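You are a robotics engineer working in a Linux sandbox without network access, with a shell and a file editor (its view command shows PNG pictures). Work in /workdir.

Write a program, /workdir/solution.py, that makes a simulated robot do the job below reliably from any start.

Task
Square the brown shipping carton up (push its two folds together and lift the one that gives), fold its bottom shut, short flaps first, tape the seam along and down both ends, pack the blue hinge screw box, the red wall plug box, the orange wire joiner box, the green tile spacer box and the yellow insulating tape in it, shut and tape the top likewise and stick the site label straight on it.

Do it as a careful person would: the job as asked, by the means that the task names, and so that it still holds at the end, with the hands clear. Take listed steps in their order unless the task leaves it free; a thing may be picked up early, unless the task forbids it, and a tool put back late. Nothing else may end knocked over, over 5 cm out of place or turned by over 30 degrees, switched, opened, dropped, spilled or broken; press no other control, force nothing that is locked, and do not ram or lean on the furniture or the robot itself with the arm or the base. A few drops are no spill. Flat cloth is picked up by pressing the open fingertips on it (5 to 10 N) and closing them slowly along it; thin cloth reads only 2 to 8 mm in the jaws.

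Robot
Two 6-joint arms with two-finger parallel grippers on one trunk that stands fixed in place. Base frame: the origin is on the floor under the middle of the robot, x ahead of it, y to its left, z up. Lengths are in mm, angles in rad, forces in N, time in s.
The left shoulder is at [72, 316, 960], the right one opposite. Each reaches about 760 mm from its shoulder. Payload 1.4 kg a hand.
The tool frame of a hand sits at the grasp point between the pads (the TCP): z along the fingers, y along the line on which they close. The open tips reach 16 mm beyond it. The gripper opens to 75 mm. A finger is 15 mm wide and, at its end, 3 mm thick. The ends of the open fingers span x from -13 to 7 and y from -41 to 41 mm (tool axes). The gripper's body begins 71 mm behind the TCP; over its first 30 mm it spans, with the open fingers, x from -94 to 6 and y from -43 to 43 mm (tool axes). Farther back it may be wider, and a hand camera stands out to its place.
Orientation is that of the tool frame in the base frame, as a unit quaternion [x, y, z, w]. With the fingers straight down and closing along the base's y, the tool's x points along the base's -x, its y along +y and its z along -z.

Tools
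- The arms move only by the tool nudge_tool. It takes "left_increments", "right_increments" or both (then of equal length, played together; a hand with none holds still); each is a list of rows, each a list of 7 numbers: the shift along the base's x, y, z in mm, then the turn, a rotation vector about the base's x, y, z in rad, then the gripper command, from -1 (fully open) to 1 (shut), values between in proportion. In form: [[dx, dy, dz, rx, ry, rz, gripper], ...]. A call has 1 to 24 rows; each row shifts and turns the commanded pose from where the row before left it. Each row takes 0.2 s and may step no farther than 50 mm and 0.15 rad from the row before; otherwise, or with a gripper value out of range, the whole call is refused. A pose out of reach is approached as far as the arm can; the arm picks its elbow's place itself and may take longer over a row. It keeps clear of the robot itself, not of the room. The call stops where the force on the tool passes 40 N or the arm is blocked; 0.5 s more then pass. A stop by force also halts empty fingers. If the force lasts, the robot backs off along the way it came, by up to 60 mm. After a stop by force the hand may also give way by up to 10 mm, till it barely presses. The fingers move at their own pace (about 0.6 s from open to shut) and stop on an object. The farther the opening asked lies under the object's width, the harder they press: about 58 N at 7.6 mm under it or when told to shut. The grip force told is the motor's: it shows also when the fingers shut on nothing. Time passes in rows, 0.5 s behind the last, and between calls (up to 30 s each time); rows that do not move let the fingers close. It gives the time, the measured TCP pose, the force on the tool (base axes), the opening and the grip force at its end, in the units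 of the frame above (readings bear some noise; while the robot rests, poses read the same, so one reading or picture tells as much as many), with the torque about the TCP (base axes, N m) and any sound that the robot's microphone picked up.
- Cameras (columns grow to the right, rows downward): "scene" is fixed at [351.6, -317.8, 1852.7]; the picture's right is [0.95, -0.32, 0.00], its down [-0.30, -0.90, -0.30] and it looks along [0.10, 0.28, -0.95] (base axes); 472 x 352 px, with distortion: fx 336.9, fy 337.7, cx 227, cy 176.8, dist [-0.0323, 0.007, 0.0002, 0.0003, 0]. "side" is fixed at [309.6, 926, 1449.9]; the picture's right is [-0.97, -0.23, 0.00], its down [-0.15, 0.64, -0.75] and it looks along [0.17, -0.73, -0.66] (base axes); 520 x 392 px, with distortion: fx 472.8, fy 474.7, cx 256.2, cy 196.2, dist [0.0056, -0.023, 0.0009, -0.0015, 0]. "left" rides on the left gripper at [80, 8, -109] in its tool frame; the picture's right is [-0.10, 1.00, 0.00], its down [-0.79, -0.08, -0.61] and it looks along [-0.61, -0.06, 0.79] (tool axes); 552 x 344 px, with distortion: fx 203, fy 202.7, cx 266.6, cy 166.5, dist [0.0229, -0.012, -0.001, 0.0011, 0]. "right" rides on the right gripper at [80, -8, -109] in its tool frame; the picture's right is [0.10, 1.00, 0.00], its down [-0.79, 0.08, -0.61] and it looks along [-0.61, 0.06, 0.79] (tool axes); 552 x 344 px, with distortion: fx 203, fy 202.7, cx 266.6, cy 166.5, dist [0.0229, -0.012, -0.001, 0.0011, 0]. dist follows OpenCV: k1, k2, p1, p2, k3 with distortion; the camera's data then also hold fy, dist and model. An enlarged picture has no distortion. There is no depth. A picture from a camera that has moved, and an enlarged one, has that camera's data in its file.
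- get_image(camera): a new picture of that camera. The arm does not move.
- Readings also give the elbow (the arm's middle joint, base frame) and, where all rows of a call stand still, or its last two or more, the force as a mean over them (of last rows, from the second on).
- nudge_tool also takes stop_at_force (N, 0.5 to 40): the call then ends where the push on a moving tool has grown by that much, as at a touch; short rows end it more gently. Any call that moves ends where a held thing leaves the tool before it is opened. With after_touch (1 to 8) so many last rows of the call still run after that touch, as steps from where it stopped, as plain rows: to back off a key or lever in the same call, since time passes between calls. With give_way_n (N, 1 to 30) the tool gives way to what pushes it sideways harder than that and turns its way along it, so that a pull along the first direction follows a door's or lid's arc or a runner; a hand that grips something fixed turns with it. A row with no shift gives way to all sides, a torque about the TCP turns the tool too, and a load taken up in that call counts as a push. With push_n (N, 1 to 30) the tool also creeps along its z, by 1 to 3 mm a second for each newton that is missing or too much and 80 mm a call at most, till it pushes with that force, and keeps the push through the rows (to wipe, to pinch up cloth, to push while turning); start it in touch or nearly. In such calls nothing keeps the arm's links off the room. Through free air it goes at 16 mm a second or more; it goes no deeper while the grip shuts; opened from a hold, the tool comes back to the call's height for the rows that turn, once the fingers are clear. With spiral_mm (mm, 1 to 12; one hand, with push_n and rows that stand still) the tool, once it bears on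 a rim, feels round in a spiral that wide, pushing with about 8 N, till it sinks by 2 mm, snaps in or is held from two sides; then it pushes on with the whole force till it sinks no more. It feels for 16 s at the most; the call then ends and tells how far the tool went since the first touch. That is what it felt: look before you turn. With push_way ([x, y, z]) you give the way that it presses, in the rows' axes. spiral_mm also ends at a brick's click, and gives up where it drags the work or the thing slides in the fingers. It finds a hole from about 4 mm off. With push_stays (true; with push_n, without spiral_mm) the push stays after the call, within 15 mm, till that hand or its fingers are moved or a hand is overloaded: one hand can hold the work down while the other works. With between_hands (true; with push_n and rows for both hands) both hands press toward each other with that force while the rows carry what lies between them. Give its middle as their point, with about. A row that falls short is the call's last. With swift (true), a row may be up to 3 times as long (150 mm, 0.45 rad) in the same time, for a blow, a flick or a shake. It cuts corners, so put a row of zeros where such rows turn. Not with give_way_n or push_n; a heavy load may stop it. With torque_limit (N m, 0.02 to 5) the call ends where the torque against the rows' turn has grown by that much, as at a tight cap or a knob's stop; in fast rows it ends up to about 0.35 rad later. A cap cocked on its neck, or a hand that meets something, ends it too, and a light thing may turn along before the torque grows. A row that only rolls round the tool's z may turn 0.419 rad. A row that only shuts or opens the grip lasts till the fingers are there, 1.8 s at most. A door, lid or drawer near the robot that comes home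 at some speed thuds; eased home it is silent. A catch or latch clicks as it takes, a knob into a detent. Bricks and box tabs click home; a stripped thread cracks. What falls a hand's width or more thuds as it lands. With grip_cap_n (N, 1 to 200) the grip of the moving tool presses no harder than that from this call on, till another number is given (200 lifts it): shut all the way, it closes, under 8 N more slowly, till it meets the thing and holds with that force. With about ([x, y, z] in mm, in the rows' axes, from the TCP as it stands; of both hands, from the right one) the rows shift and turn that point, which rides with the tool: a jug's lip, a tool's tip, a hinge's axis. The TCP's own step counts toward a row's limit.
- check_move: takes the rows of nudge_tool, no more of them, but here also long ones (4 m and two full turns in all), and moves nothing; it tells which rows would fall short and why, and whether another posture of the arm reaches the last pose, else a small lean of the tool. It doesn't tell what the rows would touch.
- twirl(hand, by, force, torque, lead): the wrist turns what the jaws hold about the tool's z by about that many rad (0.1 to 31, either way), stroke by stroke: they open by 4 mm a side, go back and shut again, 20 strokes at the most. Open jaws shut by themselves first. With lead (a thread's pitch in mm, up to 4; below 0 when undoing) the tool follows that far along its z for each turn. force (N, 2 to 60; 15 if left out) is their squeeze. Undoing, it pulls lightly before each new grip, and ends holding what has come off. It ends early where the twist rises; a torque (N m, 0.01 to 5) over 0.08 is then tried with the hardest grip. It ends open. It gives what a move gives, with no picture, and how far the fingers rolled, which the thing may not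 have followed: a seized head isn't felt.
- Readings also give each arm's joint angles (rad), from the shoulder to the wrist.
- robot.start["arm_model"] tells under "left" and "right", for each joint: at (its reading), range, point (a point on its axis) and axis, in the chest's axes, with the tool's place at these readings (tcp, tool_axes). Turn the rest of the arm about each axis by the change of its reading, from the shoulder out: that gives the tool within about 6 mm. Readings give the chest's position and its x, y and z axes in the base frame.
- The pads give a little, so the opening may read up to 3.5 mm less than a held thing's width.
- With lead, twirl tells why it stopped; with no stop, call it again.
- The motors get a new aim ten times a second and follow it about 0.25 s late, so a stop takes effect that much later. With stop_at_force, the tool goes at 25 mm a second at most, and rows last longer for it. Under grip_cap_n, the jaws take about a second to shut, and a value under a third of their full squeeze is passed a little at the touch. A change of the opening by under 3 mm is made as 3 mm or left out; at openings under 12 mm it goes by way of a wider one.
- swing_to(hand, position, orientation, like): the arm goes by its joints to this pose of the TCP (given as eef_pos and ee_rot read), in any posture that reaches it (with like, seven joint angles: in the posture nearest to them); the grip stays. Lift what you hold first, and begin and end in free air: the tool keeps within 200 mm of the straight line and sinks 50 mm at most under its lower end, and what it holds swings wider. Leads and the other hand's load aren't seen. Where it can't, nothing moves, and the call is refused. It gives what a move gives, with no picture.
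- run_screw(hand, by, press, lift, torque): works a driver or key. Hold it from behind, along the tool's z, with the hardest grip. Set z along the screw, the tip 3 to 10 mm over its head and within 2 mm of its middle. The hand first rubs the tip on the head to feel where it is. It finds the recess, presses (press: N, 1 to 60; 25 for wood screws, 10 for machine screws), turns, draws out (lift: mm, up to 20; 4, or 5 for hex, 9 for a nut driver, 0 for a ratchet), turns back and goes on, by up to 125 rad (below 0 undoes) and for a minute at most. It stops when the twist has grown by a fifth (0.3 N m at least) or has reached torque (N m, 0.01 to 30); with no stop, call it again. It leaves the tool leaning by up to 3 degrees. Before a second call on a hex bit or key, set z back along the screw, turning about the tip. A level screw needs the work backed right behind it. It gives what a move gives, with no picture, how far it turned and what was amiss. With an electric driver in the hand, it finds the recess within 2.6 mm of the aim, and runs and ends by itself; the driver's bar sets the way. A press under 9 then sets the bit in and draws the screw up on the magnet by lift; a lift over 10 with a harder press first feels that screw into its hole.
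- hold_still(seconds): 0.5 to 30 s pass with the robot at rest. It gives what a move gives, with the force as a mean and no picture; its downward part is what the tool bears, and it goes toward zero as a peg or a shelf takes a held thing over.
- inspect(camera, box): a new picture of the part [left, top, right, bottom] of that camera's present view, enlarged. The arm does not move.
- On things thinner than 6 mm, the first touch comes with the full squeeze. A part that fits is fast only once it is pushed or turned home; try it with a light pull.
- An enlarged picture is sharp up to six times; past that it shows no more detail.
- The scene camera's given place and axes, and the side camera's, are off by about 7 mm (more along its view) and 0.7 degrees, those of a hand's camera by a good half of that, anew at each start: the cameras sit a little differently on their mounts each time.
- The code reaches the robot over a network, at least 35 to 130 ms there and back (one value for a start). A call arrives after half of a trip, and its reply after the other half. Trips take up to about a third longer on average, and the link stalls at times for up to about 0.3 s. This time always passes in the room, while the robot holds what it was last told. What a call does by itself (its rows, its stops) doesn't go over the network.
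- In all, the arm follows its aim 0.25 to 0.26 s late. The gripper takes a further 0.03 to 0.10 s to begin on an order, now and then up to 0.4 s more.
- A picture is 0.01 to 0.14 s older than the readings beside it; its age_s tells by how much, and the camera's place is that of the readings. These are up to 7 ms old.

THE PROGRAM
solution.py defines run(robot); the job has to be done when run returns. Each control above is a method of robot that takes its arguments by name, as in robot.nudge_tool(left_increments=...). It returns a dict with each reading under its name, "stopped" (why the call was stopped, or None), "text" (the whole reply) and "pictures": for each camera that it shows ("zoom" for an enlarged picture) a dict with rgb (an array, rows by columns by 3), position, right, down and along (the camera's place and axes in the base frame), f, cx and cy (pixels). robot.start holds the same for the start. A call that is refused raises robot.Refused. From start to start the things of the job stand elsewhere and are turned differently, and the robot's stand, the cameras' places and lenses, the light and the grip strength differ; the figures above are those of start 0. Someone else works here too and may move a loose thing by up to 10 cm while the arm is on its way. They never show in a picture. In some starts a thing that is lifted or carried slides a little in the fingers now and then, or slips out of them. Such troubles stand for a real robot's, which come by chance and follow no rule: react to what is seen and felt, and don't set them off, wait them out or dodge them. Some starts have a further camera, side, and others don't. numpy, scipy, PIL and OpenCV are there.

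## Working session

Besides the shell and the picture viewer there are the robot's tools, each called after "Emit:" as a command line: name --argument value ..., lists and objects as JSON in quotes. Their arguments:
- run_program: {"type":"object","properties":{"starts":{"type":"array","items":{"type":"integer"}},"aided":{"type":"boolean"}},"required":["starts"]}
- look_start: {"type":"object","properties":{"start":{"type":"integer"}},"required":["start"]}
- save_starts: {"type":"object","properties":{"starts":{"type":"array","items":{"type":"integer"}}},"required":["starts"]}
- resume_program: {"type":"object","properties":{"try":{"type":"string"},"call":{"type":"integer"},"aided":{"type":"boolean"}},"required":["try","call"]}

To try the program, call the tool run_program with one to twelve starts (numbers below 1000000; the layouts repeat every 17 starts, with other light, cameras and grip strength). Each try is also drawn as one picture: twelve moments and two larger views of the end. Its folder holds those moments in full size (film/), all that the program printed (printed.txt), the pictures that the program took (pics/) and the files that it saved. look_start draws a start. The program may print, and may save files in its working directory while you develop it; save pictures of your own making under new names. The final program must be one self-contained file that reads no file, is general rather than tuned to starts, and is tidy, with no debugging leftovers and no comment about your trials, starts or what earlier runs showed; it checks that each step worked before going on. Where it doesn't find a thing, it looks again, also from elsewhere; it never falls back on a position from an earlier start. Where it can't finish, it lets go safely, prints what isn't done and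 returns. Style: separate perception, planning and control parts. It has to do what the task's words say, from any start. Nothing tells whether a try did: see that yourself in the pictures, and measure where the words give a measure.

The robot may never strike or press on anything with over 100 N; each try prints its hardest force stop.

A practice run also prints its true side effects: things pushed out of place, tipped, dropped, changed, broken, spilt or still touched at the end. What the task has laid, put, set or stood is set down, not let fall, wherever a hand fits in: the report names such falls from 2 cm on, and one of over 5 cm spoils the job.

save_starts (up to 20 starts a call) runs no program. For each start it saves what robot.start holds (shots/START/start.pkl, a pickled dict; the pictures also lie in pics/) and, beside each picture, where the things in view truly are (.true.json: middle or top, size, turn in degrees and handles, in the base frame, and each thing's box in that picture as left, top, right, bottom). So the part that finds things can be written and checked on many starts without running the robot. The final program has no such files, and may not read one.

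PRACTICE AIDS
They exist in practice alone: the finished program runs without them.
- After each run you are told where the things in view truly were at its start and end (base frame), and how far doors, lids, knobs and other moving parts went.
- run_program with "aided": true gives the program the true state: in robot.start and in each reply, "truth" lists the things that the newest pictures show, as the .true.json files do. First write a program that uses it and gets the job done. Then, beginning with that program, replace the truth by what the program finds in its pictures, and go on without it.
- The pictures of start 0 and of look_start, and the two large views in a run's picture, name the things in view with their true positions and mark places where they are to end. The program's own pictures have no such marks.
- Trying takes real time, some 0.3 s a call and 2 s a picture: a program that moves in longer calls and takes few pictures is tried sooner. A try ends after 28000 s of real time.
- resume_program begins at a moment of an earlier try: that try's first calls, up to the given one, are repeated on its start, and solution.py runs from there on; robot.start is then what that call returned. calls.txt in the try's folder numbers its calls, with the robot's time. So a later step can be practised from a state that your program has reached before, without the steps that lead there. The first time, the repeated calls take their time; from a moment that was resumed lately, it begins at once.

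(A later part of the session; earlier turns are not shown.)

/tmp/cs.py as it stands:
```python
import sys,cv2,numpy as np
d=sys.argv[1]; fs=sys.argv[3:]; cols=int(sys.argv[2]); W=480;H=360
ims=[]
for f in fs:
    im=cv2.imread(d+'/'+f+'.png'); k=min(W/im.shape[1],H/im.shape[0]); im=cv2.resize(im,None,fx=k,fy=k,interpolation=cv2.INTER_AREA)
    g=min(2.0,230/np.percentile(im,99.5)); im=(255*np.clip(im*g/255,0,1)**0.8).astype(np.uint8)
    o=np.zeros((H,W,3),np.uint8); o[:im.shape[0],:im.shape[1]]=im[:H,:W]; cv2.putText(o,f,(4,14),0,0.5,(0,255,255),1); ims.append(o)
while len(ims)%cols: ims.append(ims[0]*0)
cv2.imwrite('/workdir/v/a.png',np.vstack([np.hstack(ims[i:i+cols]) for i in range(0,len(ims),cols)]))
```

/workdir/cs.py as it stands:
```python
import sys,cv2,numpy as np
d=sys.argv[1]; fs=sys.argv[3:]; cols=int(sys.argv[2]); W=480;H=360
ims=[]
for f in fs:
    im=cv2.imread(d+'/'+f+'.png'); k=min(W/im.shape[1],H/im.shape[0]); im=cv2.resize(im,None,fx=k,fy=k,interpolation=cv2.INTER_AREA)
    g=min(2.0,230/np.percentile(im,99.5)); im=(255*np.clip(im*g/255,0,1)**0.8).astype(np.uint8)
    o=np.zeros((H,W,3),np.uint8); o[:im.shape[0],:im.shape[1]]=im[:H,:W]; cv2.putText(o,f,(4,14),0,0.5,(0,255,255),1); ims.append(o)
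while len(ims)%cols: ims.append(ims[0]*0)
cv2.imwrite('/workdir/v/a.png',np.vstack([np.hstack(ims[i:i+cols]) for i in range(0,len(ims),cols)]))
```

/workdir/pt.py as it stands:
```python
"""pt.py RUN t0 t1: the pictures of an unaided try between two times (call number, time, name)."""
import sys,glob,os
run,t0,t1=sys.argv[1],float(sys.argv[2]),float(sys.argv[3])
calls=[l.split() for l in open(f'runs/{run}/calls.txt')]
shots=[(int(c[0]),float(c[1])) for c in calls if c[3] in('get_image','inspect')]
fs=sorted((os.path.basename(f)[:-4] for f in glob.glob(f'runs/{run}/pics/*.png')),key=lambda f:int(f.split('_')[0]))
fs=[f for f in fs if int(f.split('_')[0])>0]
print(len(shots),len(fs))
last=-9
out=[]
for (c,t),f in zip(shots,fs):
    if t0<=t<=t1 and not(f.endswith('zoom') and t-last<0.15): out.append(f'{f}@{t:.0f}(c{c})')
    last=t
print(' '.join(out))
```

View /workdir/v/b.png

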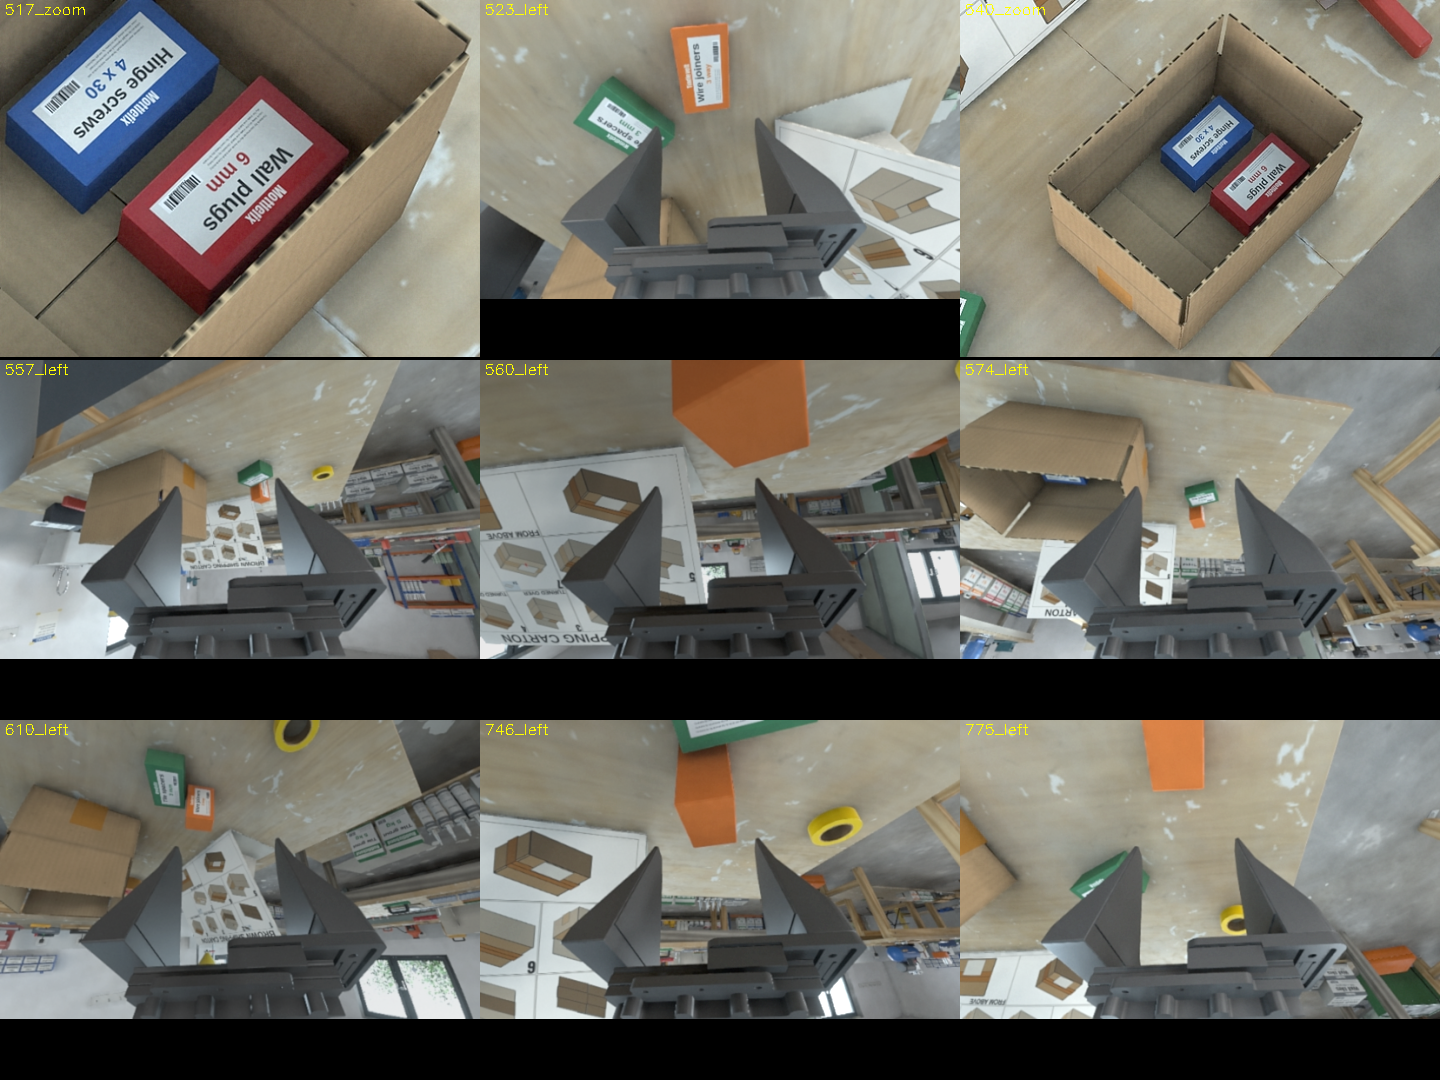

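View /workdir/v/a.png

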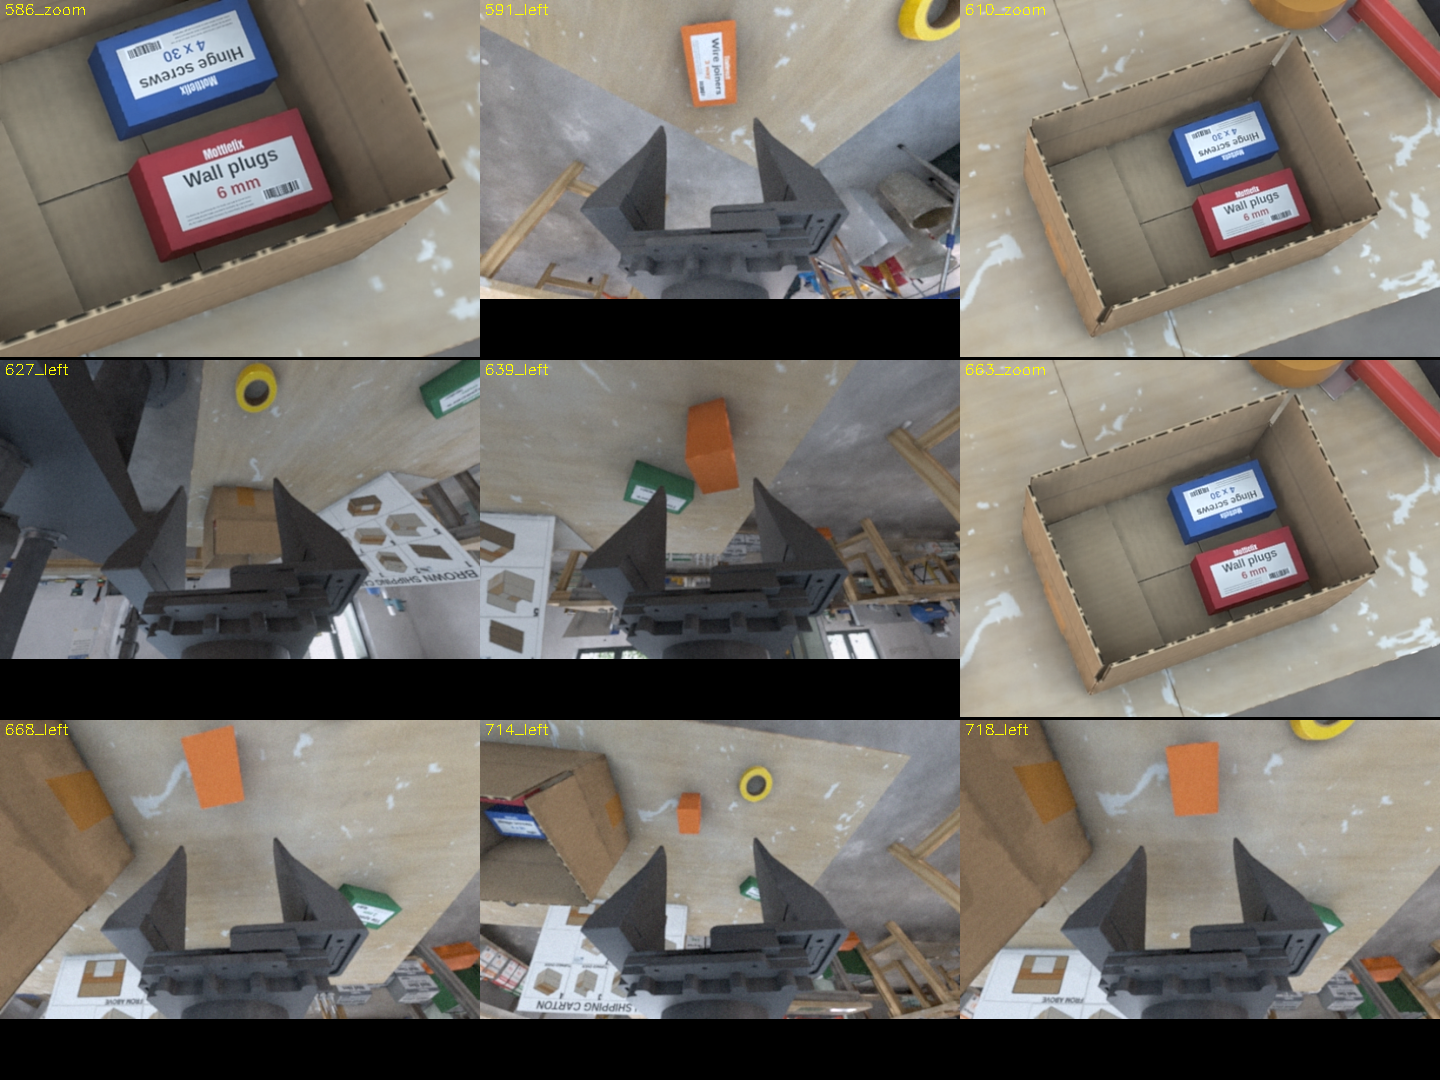

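View /workdir/runs/106_start129/film.png

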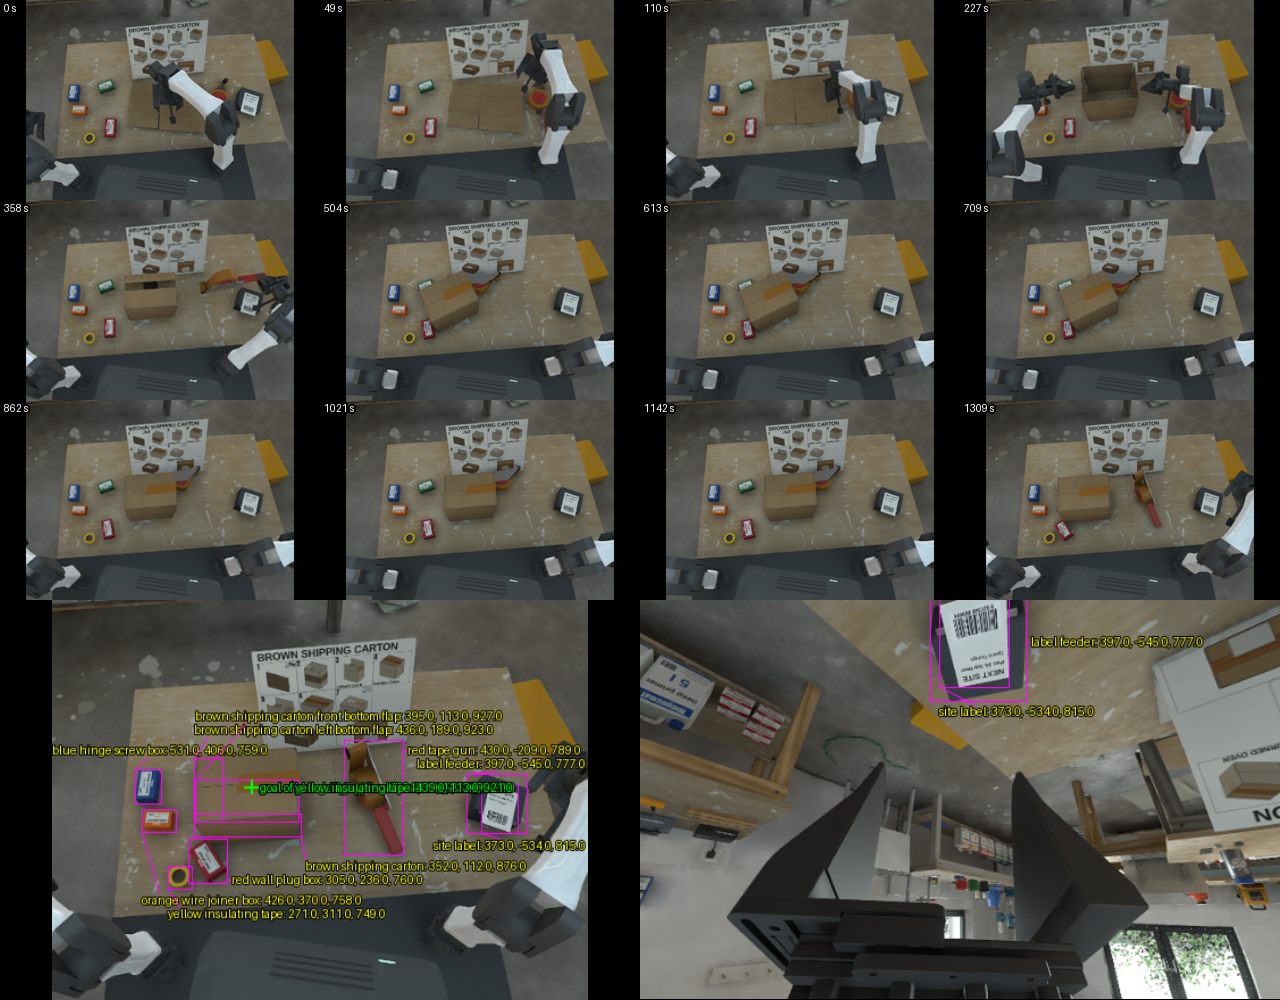

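```bash
cd /workdir && sed -n 325,552p src/p_steps.py; sed -n 545,575p runs/106_start131/calls.txt | grep -v check_move | awk '{printf "%s:%s:%s ", $1,$2,substr($4,1,3)}'; grep -n "hold_still\|swing" runs/106_start129/calls.txt | awk '{printf "%s:%s ", $1,$2}'
```

```text
HOISTING_SQUEEZE, LOWERING_SQUEEZE = 9, 12  # light enough for the handle to pivot between the fingers


def note_gun_held(w, held):
    w.arms.load['right'], w.room.gun = Load(held, placed(GUN_BALLS, held), held * GUN_MASS_CENTRE, GUN_WEIGHT), None
    return held


def measure_gun(w):
    """Shows the gun to the scene camera, to see whether it has slid in the hand."""
    for turn in (0, 20):
        w.travel('right', GUN_SHOWN.turned(rot(X, -turn), GUN_SHOWN.p))
        held = w.eyes.held_gun()
        if held:
            return note_gun_held(w, held)
    return w.arms.load['right'].pose


def survey_gun(w):
    """Finds a gun that may lie anyhow and on anything: from above if the scene camera has it in sight, and from several sides."""
    room, eyes, charts = w.room, w.eyes, []
    room.gun = room.gun_zone = None
    rough = w.search('right', find_gun, TABLE_Z, area=GUN_AREA)
    require(rough, 'the tape gun is not to be found')
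    middle = rough * (90 * X)
    floor = (room.carton.pose * (TOP * Z))[2] if room.carton.covers(middle) else TABLE_Z
    zone = level_pose(*middle[:2], floor + 85, rough.yaw)
    points = zone * np.vstack([lattice(280, 70) + z * Z for z in (-30, 20)])
    if in_sight(eyes.scene.p, points, room.boxes(), eyes.hidden()).mean() > 0.7:
        charts.append(eyes.chart('scene', middle, 230, zone.p[2] - 35))
    room.gun_zone = Box(zone, (330, 160, 170))
    for side in (zone.R[:, 1], -zone.R[:, 1], -X, 0 * X):
        with contextlib.suppress(Trouble):
            if len(charts) < 3:
                w.face('right', points, unit(Z + 0.6 * side))
                charts.append(eyes.chart('right', middle, 330, zone.p[2] - 35))
    gun, misfit = find_leaning_gun(charts) if len(charts) > 1 else NOT_SEEN
    require(misfit < 2 * WELL_SEEN, 'the tape gun is not to be made out')
    flat = level_pose(*gun.p[:2], GUN_Z, gun.yaw)
    room.gun, room.gun_zone = flat if norm(flat.p - gun.p) < 12 and flat.angle_to(gun) < 12 else gun, None


def sight_gun(w):
    """Looks at the gun from over its handle; if it does not lie on its plate where it should, from all round."""
    w.arms.grip({'right': 75})
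    for surveys in range(3):
        aimed = w.room.gun
        hover = aimed and gun_grip(aimed).moved(120 * Z)
        if aimed and aimed.R[2, 2] > 0.999 and abs(aimed.yaw) < 30 and w.space('right').ease(hover, 20) > 15:
            w.travel('right', hover)
            gun, misfit = find_gun(w.eyes.chart('right', aimed * (60 * X), 260))
            if misfit < 2 * WELL_SEEN and norm(gun.p - aimed.p) < 20 and gun.angle_to(aimed) < 10:
                w.room.gun = gun
                return gun
        elif surveys:
            return aimed
        survey_gun(w)
    return w.room.gun


def grip_handle(w, grip, opening, force):
    arms, way = w.arms, grip.R[:, 2]
    arms.grip({'right': opening})
    arms.go('right', grip.backed(38), step=20)
    arms.settle('right', grip.backed(38))
    arms.shift('right', 38 * way, step=10)
    require((grip.p - arms.read('right').p) @ way < 10, "the fingers do not get down round the tape gun's handle")
    arms.settle('right', grip, 2.0)
    arms.grip({'right': 0}, cap=force, rows=4)
    require(abs(arms.width('right') - across_handle(w.room.gun)) < 6.5, "the tape gun's handle is not between the fingers")


def carry_gun(w, grip, opening, held, release, lying):
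    """Carries the gun in a firm grip, lets the table bear it, and draws the fingers off its handle."""
    arms, across = w.arms, across_handle(w.room.gun)
    arms.grip({'right': opening})
    w.travel('right', grip.backed(45))
    w.failed_holds.append(held.inv())
    grip_handle(w, grip, opening, 200)
    w.failed_holds.clear()
    lain, _ = w.room.gun, note_gun_held(w, held)
    try:
        arms.go('right', grip.moved(45 * Z), step=12)
        w.travel('right', release.moved(45 * Z))
    except Trouble:
        require(arms.width('right') > 10, 'the tape gun slid out of the fingers')
        release, lying = grip, lain
    arms.go('right', [release.moved(45 * Z), release], step=10)
    arms.load['right'], w.room.gun = None, lying
    arms.go('right', release, loose=True)
    arms.grip({'right': across + 14}, rows=3)
    arms.go('right', [release.backed(45), release.backed(45).moved(40 * Z)], step=15, loose=True)


def push_gun(w, start, end, lying):
    w.arms.grip({'right': 0})
    w.travel('right', start.backed(45))
    w.room.gun = lying
    w.arms.go('right', [start, end, end.moved(12 * unit(start.p - end.p)), end.backed(45)], step=12)


def move_gun(w):
    """Brings the gun nearer to lying in its place: one on the wrong side is rolled a quarter turn, one hemmed in is got clear."""
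    carton, arm = w.carton(), w.arms.model['right']
    plan = plan_carrying_gun(arm, w.room, w.gun_home, w.arms.balls('left'), w.failed_holds)
    if plan:
        carry_gun(w, *plan)
    elif carton.y < SITE[1] + 100 and Obstacles(carton.boxes()).clearance(placed(GUN_BALLS, w.room.gun)) < 40:
        put_on_site(w, SITE + (0, 130))
    else:
        push_gun(w, *plan_pushing_gun(arm, w.room, w.gun_home, w.arms.balls('left')))


def gun_ready(w):
    """Whether the gun lies on its plate, in its place, with room for the fingers beside its handle."""
    gun = sight_gun(w)
    w.gun_home = w.gun_home or gun_place(w.room, gun)
    return norm(gun * HUB - w.gun_home * HUB) < 50 and gun.angle_to(w.gun_home) < 15 and room_beside_handle(w.room, gun, 32) > 3


TIDYING_GUN = Step('laying the tape gun in its place', move_gun, gun_ready, tries=12)


def take_gun(w):
    """Takes the gun lightly by the end of its handle and lifts it till it hangs; then grips it hard."""
    w.carry_out(PLACING)
    w.carry_out(TIDYING_GUN)
    require(norm(SITE - w.room.carton[:2]) < 40, 'the carton is off its place')
    gun = w.room.gun
    grip_handle(w, gun_grip(gun), opening_for_gun(w.room, gun), HOISTING_SQUEEZE)
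    w.room.gun = None
    w.arms.go('right', hoisting_gun(gun), step=14, turn=5)
    w.arms.grip({'right': 0}, cap=200, rows=3)
    note_gun_held(w, GUN_HELD)
    w.arms.shift('right', 40 * Z)


def gun_in_hand(w):
    return w.arms.load['right'] is not None and 16 < w.arms.width('right') < 27


def roll(w, K, *stations, step=12.0, **slant):
    """Takes the gun's roller through stations (y, z, lean, force)."""
    w.arms.go('right', [rolling(K, w.arms.load['right'].pose, *station, **slant) for station in stations], step=step)


def tape_right_half(w, carton, K, held):
    """The left hand presses the flaps shut while the gun runs along the seam to the right and down that end."""
    arms, shut, down = w.arms, carton.but(upper=FOLDED), -6.8 * Z
    pressing = ((0, 0), (0, 15)) if carton.upper == FOLDED else ((50, 3), (25, 7), (0, 15))
    arms.grip({'left': PALM_OPENING})
    w.travel('left', palm(carton.pose, 38, 85, -45, 85))
    w.expect(shut)
    arms.go('left', [palm(carton.pose, 38, 85, -45, height, -press * Z) for height, press in pressing], step=12)
    w.suppose(shut)
    w.travel('right', rolling(K, held, 28, TOP + 35, 50))
    roll(w, K, (28, TOP + 12, 50), (28, TOP + 12, 50, down))
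    roll(w, K, (-110, TOP + 12, 55, down))
    roll(w, K, (-110, TOP + 20, 58), (-END - 20, TOP + 12, 62), (-END - 18, TOP - 14, 65))
    roll(w, K, (-END - 12, TOP - 14, 65), (-END - 12, TOP - 14, 65, 6.3 * Y))
    roll(w, K, (-END - 12, TOP - 55, 65, 6.3 * Y), step=8)
    roll(w, K, (-END - 16, TOP - 55, 65), (-END - 70, TOP - 40, 45), (-END - 90, TOP + 70, 30), step=25)
    arms.go('left', [palm(carton.pose, 38, 85, -45, 0, -4 * Z), palm(carton.pose, 38, 85, -45, 60)], step=20)


def tape_left_half(w, carton, K, held):
    """The left hand anchors the carton, a full one more lightly, while the gun runs up the left end and on along the seam."""
    arms, press, down = w.arms, 16 if w.room.packed else 20, -7.3 * Z
    anchor = functools.partial(palm, carton.pose, -66, 12, -28)
    require(carton.upper == FOLDED, 'the tape does not hold the flaps down')
    arms.grip({'left': PALM_OPENING})
    w.travel('left', anchor(30))
    arms.go('left', anchor(0, -press * Z).touch_first(), step=12)
    skew = left_end_skew(w.space('right', []), arms.joints('left'), K, held)
    w.travel('right', rolling(K, held, -190, TOP + 60, 25))
    roll(w, K, (15, TOP + 50, 25), (112, TOP + 45, 25), step=25, azimuth=8)
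    roll(w, K, (END + 30, TOP + 35, 18), (END + 32, TOP - 16, 8), (END + 32, TOP - 46, 3), step=18, azimuth=5, skew=skew)
    arms.go('left', anchor(0, vec(0, 3.5, -press)))
    roll(w, K, (END + 12, TOP - 48, 3), (END + 12, TOP - 48, 3, -6.5 * Y), azimuth=5, skew=skew)
    roll(w, K, (END + 12, TOP - 16, 3, -6.5 * Y), step=8, azimuth=5, skew=skew)
    roll(w, K, (END + 20, TOP - 16, 8), (END + 18, TOP + 22, 18), azimuth=8, skew=skew)
    roll(w, K, (112, TOP + 22, 25), azimuth=8)
    roll(w, K, (112, TOP + 12, 25), (112, TOP + 12, 25, down), azimuth=8)
    roll(w, K, (15, TOP + 12, 25, down), azimuth=8)
    roll(w, K, (15, TOP + 45, 25), (-190, TOP + 60, 25), step=25)
    arms.go('left', [anchor(0, -3 * Z), anchor(40)], step=20)


def put_gun_back(w):
    """Stands the gun on its toe, loosens the grip and lets it swing back till it lies."""
    arms, home = w.arms, w.gun_home
    standing, swing = lowering_gun(home, measure_gun(w))
    w.travel('right', standing.moved(50 * Z))
    arms.go('right', standing, step=12)
    arms.load['right'], w.room.gun = None, home
    arms.grip({'right': 0}, cap=LOWERING_SQUEEZE, rows=3)
    arms.go('right', swing, step=14, turn=5)
    arms.grip({'right': opening_for_gun(w.room, home)})
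    arms.shift('right', 90 * Z)


def tape_shut(w):
    """Takes the gun, runs it over each half of the seam that lacks tape, and puts it back."""
    w.carry_out(Step('taking the tape gun', take_gun, gun_in_hand))
    try:
        for half in w.untaped:
            carton, tape_half = w.carton(), tape_left_half if half == 'left' else tape_right_half
            tape_half(w, carton, seam_frame(carton, half, w.passes[half, carton.lower]), measure_gun(w))
            w.passes[half, carton.lower] += 1
    except Trouble:
        w.recover()
        raise
    finally:
        w.carry_out(Step('putting the tape gun back', put_gun_back, lambda w: not w.arms.load['right']))
        w.try_out(TIDYING_GUN)
        w.try_out(PLACING)


def taped(w):
    """Whether all of the seam and both ends show tape; notes the halves that do not."""
    carton = w.carton()

    def shown(hand):
        K, (seam, leg) = carton.pose, tape_cells(carton.pose, hand)
        return all(shows_tape(w.see(hand, np.vstack([cells + x * K.R[:, 0] for x in (-42, 0, 42)]), normal), K, cells)
                   for cells, normal in ((seam, Z), (leg, SIDE[hand] * K.R[:, 1])))

    w.untaped = [hand for hand in ('right', 'left') if carton.upper != FOLDED or not shown(hand)]
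545:735.4:get 547:736.9:nud 549:738.4:nud 551:741.9:nud 553:743.8:nud 555:750.0:nud 556:752.1:hol 558:753.0:nud 560:753.9:nud 562:756.7:nud 563:756.8:ins 564:757.2:ins 566:758.5:nud 568:760.8:nud 570:762.9:nud 571:763.0:get 572:763.1:ins 573:763.2:ins 574:763.3:ins 575:763.4:ins 114:114:145.5 302:302:395.0 351:351:447.1 381:381:468.1 416:416:497.8 450:450:527.8 476:476:550.7 511:511:584.3 539:539:603.3 577:577:634.9 612:612:660.1 658:658:703.5 698:698:737.9 729:729:764.9 762:762:793.2 800:800:847.4 846:846:883.3 882:882:914.9 921:921:949.6 960:960:980.4 996:996:1010.3 1029:1029:1037.6 1068:1068:1068.7 1107:1107:1105.8 1139:1139:1132.8 1305:1305:1301.9 
```

```bash
cd /workdir && python3 pt.py 106_start129 355 620; echo; python3 pt.py 106_start129 740 900;  echo; python3 pt.py 106_start129 1100 1310; sed -n 270,356p runs/106_start129/calls.txt | grep -v check_move | awk '{printf "%s:%s:%s ", $1,$2,substr($4,1,3)}'
```

```text
373 373
308_zoom@355(c274) 311_zoom@356(c277) 356_scene@411(c319) 365_right@416(c328) 368_right@419(c331) 371_right@422(c334) 374_right@425(c337) 377_right@429(c340) 380_right@432(c343) 386_zoom@439(c348) 387_zoom@439(c349) 388_zoom@444(c350) 400_scene@454(c362) 409_right@456(c371) 412_right@459(c374) 415_right@462(c377) 418_right@466(c380) 432_scene@477(c394) 441_right@481(c403) 442_zoom@482(c404) 445_right@485(c407) 448_right@489(c410) 453_zoom@495(c415) 464_scene@504(c425) 473_right@509(c434) 476_right@511(c437) 477_zoom@511(c438) 480_right@515(c441) 483_right@518(c444) 488_zoom@525(c449) 499_scene@534(c459) 508_right@538(c468) 509_zoom@538(c469) 512_right@542(c472) 515_right@547(c475) 530_scene@562(c489) 539_right@568(c498) 540_zoom@568(c499) 543_right@572(c502) 546_right@574(c505) 551_zoom@581(c510) 561_scene@590(c520) 570_right@594(c529) 573_right@596(c532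) 576_right@598(c535) 579_right@600(c538) 593_scene@613(c552) 602_right@617(c561) 605_right@619(c564) 606_zoom@619(c565)

373 373
749_scene@744(c707) 758_right@748(c716) 761_right@752(c719) 764_right@755(c722) 767_right@758(c725) 770_right@762(c728) 784_scene@777(c742) 793_right@780(c751) 796_right@783(c754) 797_zoom@783(c755) 800_right@787(c758) 803_right@790(c761) 813_zoom@800(c771) 829_zoom@826(c786) 842_zoom@845(c799) 848_zoom@849(c805) 849_zoom@849(c806) 852_zoom@854(c809) 856_zoom@858(c813) 864_scene@864(c820) 873_right@868(c829) 876_right@870(c832) 879_right@872(c835) 882_right@874(c838) 883_zoom@874(c839) 886_right@877(c842) 889_right@880(c845) 903_scene@895(c859) 912_right@899(c868)

373 373
1147_right@1101(c1103) 1150_right@1103(c1106) 1164_scene@1118(c1120) 1173_right@1122(c1129) 1176_right@1124(c1132) 1179_right@1128(c1135) 1182_right@1131(c1138) 1196_scene@1142(c1152) 1205_right@1147(c1161) 1208_right@1149(c1164) 1211_right@1152(c1167) 1214_right@1155(c1170) 1215_zoom@1155(c1171) 1218_right@1157(c1174) 1221_right@1159(c1177) 1226_zoom@1166(c1182) 1243_scene@1192(c1199) 1250_zoom@1193(c1206) 1253_right@1200(c1209) 1256_right@1204(c1212) 1261_zoom@1211(c1217) 1276_scene@1231(c1232) 1283_zoom@1231(c1239) 1286_right@1235(c1242) 1289_right@1237(c1245) 1294_zoom@1244(c1250) 1335_scene@1286(c1291) 1342_zoom@1287(c1298) 1345_right@1290(c1301) 1348_right@1296(c1304)
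271:351.7:nud 273:355.4:nud 274:355.4:ins 276:356.5:nud 277:356.5:ins 279:357.8:nud 281:363.2:nud 283:368.0:nud 285:372.2:nud 287:374.8:nud 289:378.2:nud 291:381.4:nud 293:382.8:nud 295:384.6:nud 297:387.8:nud 299:390.8:nud 301:392.9:nud 302:395.0:hol 304:395.8:nud 306:396.6:nud 308:397.6:nud 310:400.4:nud 312:405.9:nud 314:407.1:nud 316:409.1:nud 318:411.3:nud 319:411.4:get 320:411.4:ins 321:411.5:ins 322:411.5:ins 323:411.6:ins 324:411.6:ins 325:411.7:ins 327:415.6:nud 328:415.7:get 330:418.9:nud 331:418.9:get 333:421.8:nud 334:421.8:get 336:425.3:nud 337:425.3:get 339:429.4:nud 340:429.4:get 342:432.1:nud 343:432.1:get 345:436.0:nud 347:438.9:nud 348:438.9:ins 349:439.4:ins 350:444.2:ins 351:447.1:hol 353:447.9:nud 355:448.7:nud 
```

```bash
cd /workdir && sed -n 180,316p src/k_poses.py; sed -n 36,152p src/e_find.py; sed -n 168,217p src/p_steps.py
```

```text
GUN_GRIP = vec(-29, 0, 7)  # where on its handle the gun is taken
PADS = vec(-3, 0, 6)       # where in the tool frame it pivots between the fingers
# The gun's slope, raised on its toe, and the hand's pitch. While the gun is steep the hand hardly turns, lest it drag the toe along.
GUN_SWING = ((0, 90), (4, 90), (11, 88), (19, 80), (26, 70), (33, 55), (39, 36), (45, 19), (52, 9), (60, 2), (69, -3))
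# For each side that the gun may lie on: the rolls at which to let go of it, its slope then, and the rest that it settles in.
RIGHTING = {0: ((0,), 0, (0, 0)), 90: ((35, 48), 0, (0, 0)), 270: ((-35, -48), 0, (0, 0)), 180: ((-100,), 8, (-90, 21))}
GUN_SHOWN = Pose((450, -500, 960), rot(X, 80) @ rot(Y, 90)) * GUN_HELD.inv()  # the hand that holds it low, beside the carton and in sight
ROLLER_AIM = ((-END - 10, -110, 20, 110, END + 10), (5, 14, 7.5, 8.5, 11))  # along the seam: how far the soft wrist leaves the roller short
SWAY = {'right': 5.5, 'left': -4.5}  # how far a carton that stands on its flaps yields to the palm while that half is taped
ROLLER_SHIFTS = (0, 7, -7, 13, -13)  # across the seam: the first pass, and those that follow one that missed it
LABEL_GRIP = -41.0  # how far along the label, from its middle, the fingertips reach
LABEL_VEER = 1.3    # by how many degrees the label turns as it is laid down


def gun_grip(gun):
    return level_pose(*gun.p, gun.yaw) * Pose(GUN_GRIP, heading(90))


def room_beside_handle(room, gun, opening):
    return Obstacles(room.boxes(without=('gun',))).clearance(placed(hand_balls(opening), gun_grip(gun)))


def opening_for_gun(room, gun):
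    """As wide as the things beside the gun's handle allow."""
    return next((opening for opening in (44, 40, 36) if room_beside_handle(room, gun, opening) > 8), 32)


def gun_place(room, gun):
    """Where to put the gun back: where it lay, or a little aside where that leaves the hand more room."""
    others = Obstacles(room.boxes(without=('gun',)))

    def ease(place):
        free = min(20, room_beside_handle(room, place, 44), others.clearance(placed(GUN_BALLS, place)))
        return free - norm(place.p - gun.p) / 4 - place.angle_to(gun) / 2

    return max((gun * level_pose(0, aside, 0, turn) for aside in range(-30, 31, 3) for turn in (-8, -4, 0, 4, 8)), key=ease)


def hand_ease(arm, pose, opening, boxes, other_arm):
    """The room that the hand has at a pose near the table, and on its way there."""
    space = Space(arm, hand_balls(round(opening)), boxes, other_arm)
    return min(15, Obstacles(boxes).clearance(placed(space.outline, pose)), 4 * space.ease(pose, 4), space.ease(pose.backed(45), 15))


def plan_carrying_gun(arm, room, home, other_arm, failed):
    """A firm grip on the gun's handle, the opening for it, how the gun sits in it, where to let go, and how the gun will lie then; or None."""
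    gun, others, clutter = room.gun, room.boxes(without=('gun',)), room.boxes(without=('handle',))
    obstacles, openings = Obstacles(others), across_handle(gun) + vec(14, 20, 28, 40)

    def grips():
        for along, pitch, turn, tilt in itertools.product((35, 18, 0, -25, -45), (130, 110, 90, 70, 50), (0, 180), (0, -15, 15)):
            hold = Pose(R=rot(X, -roll_of(gun))) * Pose((along, 0, 4), heading(pitch, turn))
            grip = gun * Pose(R=rot(X, tilt)) * hold
            free = {opening: hand_ease(arm, grip, opening, clutter, other_arm) for opening in openings}
            opening = max(free, key=lambda opening: free[opening] + opening / 2)
            shunned = 12 * sum(norm(hold.p - other.p) < 5 for other in failed)
            if free[opening] > 2 and (along < 30 or roll_of(gun) == 0):  # farther along, the fingers might catch the plate
                yield free[opening] + along / 4 + opening / 2 - 2 * abs(tilt) - abs(pitch - 90) / 20 - shunned, grip, opening, hold

    def places():
        spots = [level_pose(x, y, 0, yaw) for x in range(380, 561, 60) for y in range(-480, -199, 40) for yaw in range(-90, 61, 30)]
        rolls, slope, rest = RIGHTING[roll_of(gun)]
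        for roll, spot in itertools.product(rolls, [level_pose(*home.p[:2], 0, home.yaw)] + spots):
            held, lying = spot * resting_gun(roll, slope), spot * resting_gun(*rest)
            free = min(obstacles.clearance(np.vstack([placed(GUN_BALLS, held), placed(GUN_BALLS, lying)])), room_beside_handle(room, lying, 40))
            if free > (20 if roll else 2) and (roll or norm(lying.p - gun.p) > 15):
                yield min(free, 45 if roll else 2) - norm(lying.p - home.p) / 5 - abs(spot.yaw - home.yaw) / 4, held, lying

    for (_, grip, opening, hold), (_, held, lying) in sorted(itertools.product(grips(), places()), key=lambda move: -move[0][0] - move[1][0]):
        release = held * hold
        if release.R[2, 2] < 0 and arm.margin([release, release.moved(45 * Z)]) > 0.06:
            if hand_ease(arm, release, openings[0], others, other_arm) > 4:
                return grip, opening, hold.inv(), release, lying
    return None


def plan_pushing_gun(arm, room, home, other_arm):
    """Where the shut fingertips start and end a push on the gun's roll that brings it clear of its neighbours, and where it will lie."""
    gun, others = room.gun, room.boxes(without=('gun',))
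    roll, obstacles = Pose((*(gun * (HUB * (1, 1, 0)))[:2], TABLE_Z + 32)), Obstacles(others)

    def pushes():
        for azimuth, far in itertools.product(range(0, 360, 15), (50, 80, 110)):
            way = rot(Z, azimuth) @ X
            before, midway, after = (obstacles.clearance(placed(GUN_BALLS, gun.moved(share * far * way))) for share in (0, 0.5, 1))
            pushed = gun.moved(far * way)
            if min(midway, after) > min(before, 10) and 340 < pushed.p[0] < max(540, gun.p[0]):
                yield min(after, 50) + min(room_beside_handle(room, pushed, 44), 20) - norm(pushed.p - home.p) / 3, way, far

    for _, way, far in sorted(pushes(), key=lambda push: -push[0]):
        for run_up, pitch, azimuth, twist in itertools.product((80, 105), (70, 55), (0, 30, -30, 60), (0, 90, -90)):
            start, end = (touch(roll, by * way, heading(pitch, azimuth, twist)) for by in (-run_up, far - 55))
            if hand_ease(arm, start, 0, room.boxes(), other_arm) > 2 and hand_ease(arm, end, 0, others, other_arm) > 5:
                return start, end, gun.moved(far * way)
    raise Trouble('there is no way to move the tape gun from where it lies')


def tilting_gun(lying, pivot, slope, pitch, borne):
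    """The right hand's pose that has the gun, which pivots about a point of its own, raised on its toe."""
    point, axes = lying.turned(rot(lying.R[:, 1], slope), lying * GUN_TOE) * pivot, heading(pitch, lying.yaw)
    return Pose(point - axes @ PADS, axes).pushing(borne * Z, point)


def hoisting_gun(gun):
    """The right hand's way that raises the lightly held handle and turns under it, till the gun hangs from the fingers."""
    return [tilting_gun(gun, gun.inv() * gun_grip(gun) * PADS, slope, pitch, 2.3 + slope / 60) for slope, pitch in GUN_SWING[1:]]


def lowering_gun(home, held):
    """The way back: the hand's pose that stands the gun on its toe, and those that lay it down."""
    pivot, bend = held.inv() * PADS, deg(math.atan2(held.R[0, 0], held.R[2, 0]))
    first = np.clip(64 - bend, -4, 12)
    return (tilting_gun(home, pivot, bend + first, first, 0),
            [tilting_gun(home, (pivot[0], 0, np.interp(slope, (0, 60), (-2, pivot[2]))), slope, max(pitch, first), 0.6)
             for slope, pitch in GUN_SWING[::-1] if slope < bend + first - 3])


def seam_frame(carton, half, passes):
    """The frame in which to tape a half of the seam that the gun has run over so many times in vain."""
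    return carton.pose * Pose((SWAY[half] * (carton.lower != FOLDED) + ROLLER_SHIFTS[passes % len(ROLLER_SHIFTS)]) * X)


def rolling(K, held, y, z, lean, force=(0, 0, 0), azimuth=0.0, skew=0.0):
    """The right hand's pose that has the gun's roller over the seam at y, z; its handle leans to the right, and back by `skew`."""
    x = np.interp(y, *ROLLER_AIM)
    gun = touch(K, (x, y, z), rot(Y, -skew) @ rot(Z, azimuth) @ rot(X, lean) @ rot(Y, 90), force, ROLLER)
    tool = gun * held.inv()
    return Pose(tool.p, tool.R, gun.loads)


def left_end_skew(space, left_joints, K, held):
    """The skew that leaves the right arm the most reach and room, also by the robot's own reckoning, while the gun runs up the left end."""
    left_arm = arm_balls('left', left_joints, hand_balls(PALM_OPENING))

    def ease(y, z, skew):
        q = space.arm.joints(rolling(K, held, END + y, TOP + z, 3, azimuth=5, skew=skew))
        return min(space.clearance(q), gap_between(arm_balls('right', q, hand_balls(22)), left_arm) - 6, 120 * joint_margin(q))
def find_gun_by_hub(chart):
    """The gun that lies on its plate, by its red handle and its red hub, which may glare."""
    low, high, saturation = GUN_RED
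    fits = []
    for share in (1, 0.7, 0.4):
        for handle, hub in itertools.permutations(chart.patches(chart.coloured(low, high, share * saturation), 1500, close=1.5)[:6], 2):
            way = np.subtract(cv2.minAreaRect(hub)[0], cv2.minAreaRect(handle)[0])
            if 0.7 < norm(way) / norm(HUB[:2]) < 1.6:
                pairs = [(corners(HANDLE_TOP), handle), (ring(HUB, HUB_RADIUS), hub)]
                fits.append(chart.fit(pairs, Pose(GUN_Z * Z), [deg(math.atan2(way[1], way[0])) - 11]))
    return best_of(fits)


def gun_colours(chart):
    """How well each spot agrees with the gun's red and with its tape's brown; what is grey may be a finger in the way."""
    warmth = np.log((chart.rgb[..., 0] + 5.0) / (chart.rgb[..., 2] + 5.0))
    warmth = cv2.GaussianBlur(warmth - np.median(np.append(warmth[chart.coloured(8, 35, 30)], 0.25)), (0, 0), 0.8)
    other = np.where(warmth < -0.1, -0.25, -0.7) * chart.rgb.any(2)
    red = np.where(chart.coloured(*GUN_RED[:2], 60), 1.0, other)
    brown = np.where(chart.coloured(8, 24, 30), np.clip(5 * (warmth - 0.3), -0.7, 1), other)
    return [cv2.GaussianBlur(agreement, (0, 0), 1.5 / chart.step) for agreement in (red, brown)]


def gun_overlay(chart, colours, gun):
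    """How much of its own colours the gun would cover on the chart, and how much it could."""
    eye = gun.inv() * chart.eye
    parts = sorted(GUN_PARTS, key=lambda part: np.sign(eye[2]) * 9 * part[1][:, 2].mean() - norm(part[1].mean(0) - eye))
    return np.dot(chart.overlay([(colour, gun * points) for colour, points in parts], colours), (1, 0.6))


def climb(score, steps, trials):
    """The numbers, near zero, that score best; `steps` are the first steps to try."""
    simplex = np.vstack([np.zeros(len(steps)), np.diag(steps)])
    options = {'initial_simplex': simplex, 'xatol': 0.3, 'fatol': math.inf, 'maxfev': trials}
    return minimize(lambda x: -score(x), simplex[0], method='Nelder-Mead', options=options).x


def match_gun(chart, colours, starts):
    """Slides and turns the gun from the best starts till it covers the most of its colours. A start is a pose and the frame to move it in."""
    def covered(gun):
        return gun_overlay(chart, colours, gun)[0]

    def fit(gun, plane):
        def place(x):
            return plane * level_pose(x[0], x[1], 0, x[2]) * plane.inv() * gun

        return place(climb(lambda x: covered(place(x)), (12, 12, 6), 120))

    guns = [fit(*start) for start in sorted(starts, key=lambda start: -covered(start[0]))[:8]]
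    for gun in sorted(guns, key=covered, reverse=True):
        share = covered(gun) / max(1, gun_overlay(chart, colours, gun)[1])
        if share > 0.4:
            return Sighting(gun, 10 * (1 - share))
    return NOT_SEEN


def find_fallen_gun(chart):
    """The gun in any way that it can rest on the table, starting from the red patches that may be its handle."""
    colours, starts = gun_colours(chart), []
    for handle, turn, rest in itertools.product(chart.patches(colours[RED] > 0, 900, close=1.5)[:5], (0, 180), GUN_RESTS):
        middle = cv2.minAreaRect(handle)[0]
        gun = level_pose(*middle, 0, long_way(handle) + turn) * resting_gun(*rest)
        for _ in range(3):
            gun = gun.moved(np.append(middle - chart.shadow(gun.p), 0))
        starts.append((gun, Pose(gun * (60 * X))))
    return match_gun(chart, colours, starts)


def find_gun(chart):
    found = find_gun_by_hub(chart)
    return found if found.misfit < WELL_SEEN else best_of([found, find_fallen_gun(chart)])


def raised_guns(gun, eye):
    """Poses in which the gun's handle and its roll would show from the eye where they do now, but at other heights."""
    ends = gun * np.array([0 * X, HUB * (1, 1, 0)])
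    for heights in itertools.product(range(20, 260, 25), repeat=2):
        handle, hub = eye + (ends - eye) * ((TABLE_Z + vec(*heights) - eye[2]) / (ends[:, 2] - eye[2]))[:, None]
        x, y, z = hub - handle
        for roll in range(0, 360, 45) if abs(norm(hub - handle) - norm(HUB[:2])) < 25 else ():
            yield Pose(handle, rot(Z, deg(math.atan2(y, x))) @ rot(Y, -deg(math.atan2(z, math.hypot(x, y)))) @ rot(X, roll) @ rot(Z, -12))


def find_leaning_gun(charts):
    """The gun however it lies, even on something, from charts that are seen from different places."""
    colours = [gun_colours(chart) for chart in charts]

    def overlays(gun):
        return np.array([gun_overlay(*seen, gun) for seen in zip(charts, colours)]).T

    def share(gun):
        covered, most = overlays(gun)
        return np.mean(covered / (most + 200))

    def fit(gun):
        def place(x):
            return gun * Pose(60 * X) * Pose(x[:3], exp_rot(np.radians(x[3:]))) * Pose(-60 * X)

        def score(x):
            return np.mean(overlays(place(x))[0] / (most + 200)) - max(0, TABLE_Z - (place(x) * GUN_HULL)[:, 2].min()) / 200

        most = overlays(gun)[1]
        return place(climb(score, (10, 10, 10, 15, 6, 6), 250))

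    rough = [(find_gun(chart).pose, chart.eye) for chart in charts]
    starts = [start for gun, eye in rough if gun for start in sorted([gun, *raised_guns(gun, eye)], key=share)[-3:]]
    if not starts:
        return NOT_SEEN
    gun = fit(max(map(fit, starts), key=share))
    return Sighting(gun, 10 * (1 - share(gun)))


def find_held_gun(chart, expected):
    """The gun seen edge on; it can have slid and turned only in the plane between the fingers."""
    guns = [expected.turned(rot(expected.R[:, 1], turn), expected * (-30 * X)) for turn in (-20, 0, 20)]
    return match_gun(chart, gun_colours(chart), [(gun, gun * Pose(100 * X, rot(X, 90))) for gun in guns])

def carry_by_short_flaps(w, carton, target):
    arms, away = w.arms, vec(-15, 0, 48)
    arms.grip(dict.fromkeys(HANDS, 40))
    for hand in HANDS:
        w.travel(hand, on_standing_flap(carton, hand).moved(away))
    arms.move({hand: on_standing_flap(carton, hand) for hand in HANDS}, step=15)
    arms.grip(dict.fromkeys(HANDS, 0), cap=25, rows=4)
    require(min(map(arms.width, HANDS)) > 0.8, 'a short flap is not between the fingers')
    arms.move({hand: [on_standing_flap(at, hand).moved(up * Z) for at, up in ((carton, 8), (target, 8), (target, 0))] for hand in HANDS},
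              step=8, turn=3.5)
    arms.grip(dict.fromkeys(HANDS, 30))
    arms.move({hand: on_standing_flap(target, hand).moved(away) for hand in HANDS})


def take_by_end_walls(w, K, x, z, press, turned=False):
    w.arms.grip(dict.fromkeys(HANDS, 0))
    slant = {hand: end_wall_slant(w.space(hand), K, x, z) if turned else {} for hand in HANDS}
    for hand in HANDS:
        w.travel(hand, on_end_wall(K, hand, x, z, 30, **slant[hand]))
    w.arms.move({hand: [on_end_wall(K, hand, x, z, *touching, **slant[hand]) for touching in ((3, 0), (0, press))] for hand in HANDS}, step=11)


def pliable(carton):
    """Whether the carton is an open tube, which can still be set square."""
    return carton.lower == UP and max(carton.upper) < 15


def put_on_site(w, site=SITE):
    """Moves the standing carton to where both hands reach all of it, and sets it square."""
    carton = w.carton()
    target = carton.but(x=site[0], y=site[1], yaw=0, shear=0 if pliable(carton) else carton.shear)
    w.expect(target)
    if pliable(carton):
        carry_by_short_flaps(w, carton, target)
    else:
        K, z = target.pose, 38 if carton.lower == FOLDED else 15
        take_by_end_walls(w, carton.pose, 0, z, 6, turned=True)
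        w.arms.move({hand: [on_end_wall(K, hand, 0, z, press=6), on_end_wall(K, hand, 0, z, gap=30)] for hand in HANDS},
                    step=8, turn=4)
    w.suppose(target)


def on_site(w):
    carton = w.carton()
    far, askew = (15, 4) if max(carton.upper) < 15 else (25, 6)
    return norm(SITE - carton[:2]) < far and abs(carton.yaw) < askew and (abs(carton.shear) < 3 or not pliable(carton))


PLACING = Step('setting the carton in place', put_on_site, on_site)
```

```bash
cd /workdir && rm -f v/a.png; python3 cs.py runs/106_start129/pics 4 308_zoom 356_scene 365_right 371_right 386_zoom 388_zoom 409_right 412_right 415_right 418_right 441_right 442_zoom 445_right 448_right 813_zoom 856_zoom; ls runs/106_start129/film
```

```text
00_0s.png
01_49s.png
02_110s.png
03_227s.png
04_358s.png
05_504s.png
06_613s.png
07_709s.png
08_862s.png
09_1021s.png
10_1142s.png
11_1309s.png
```

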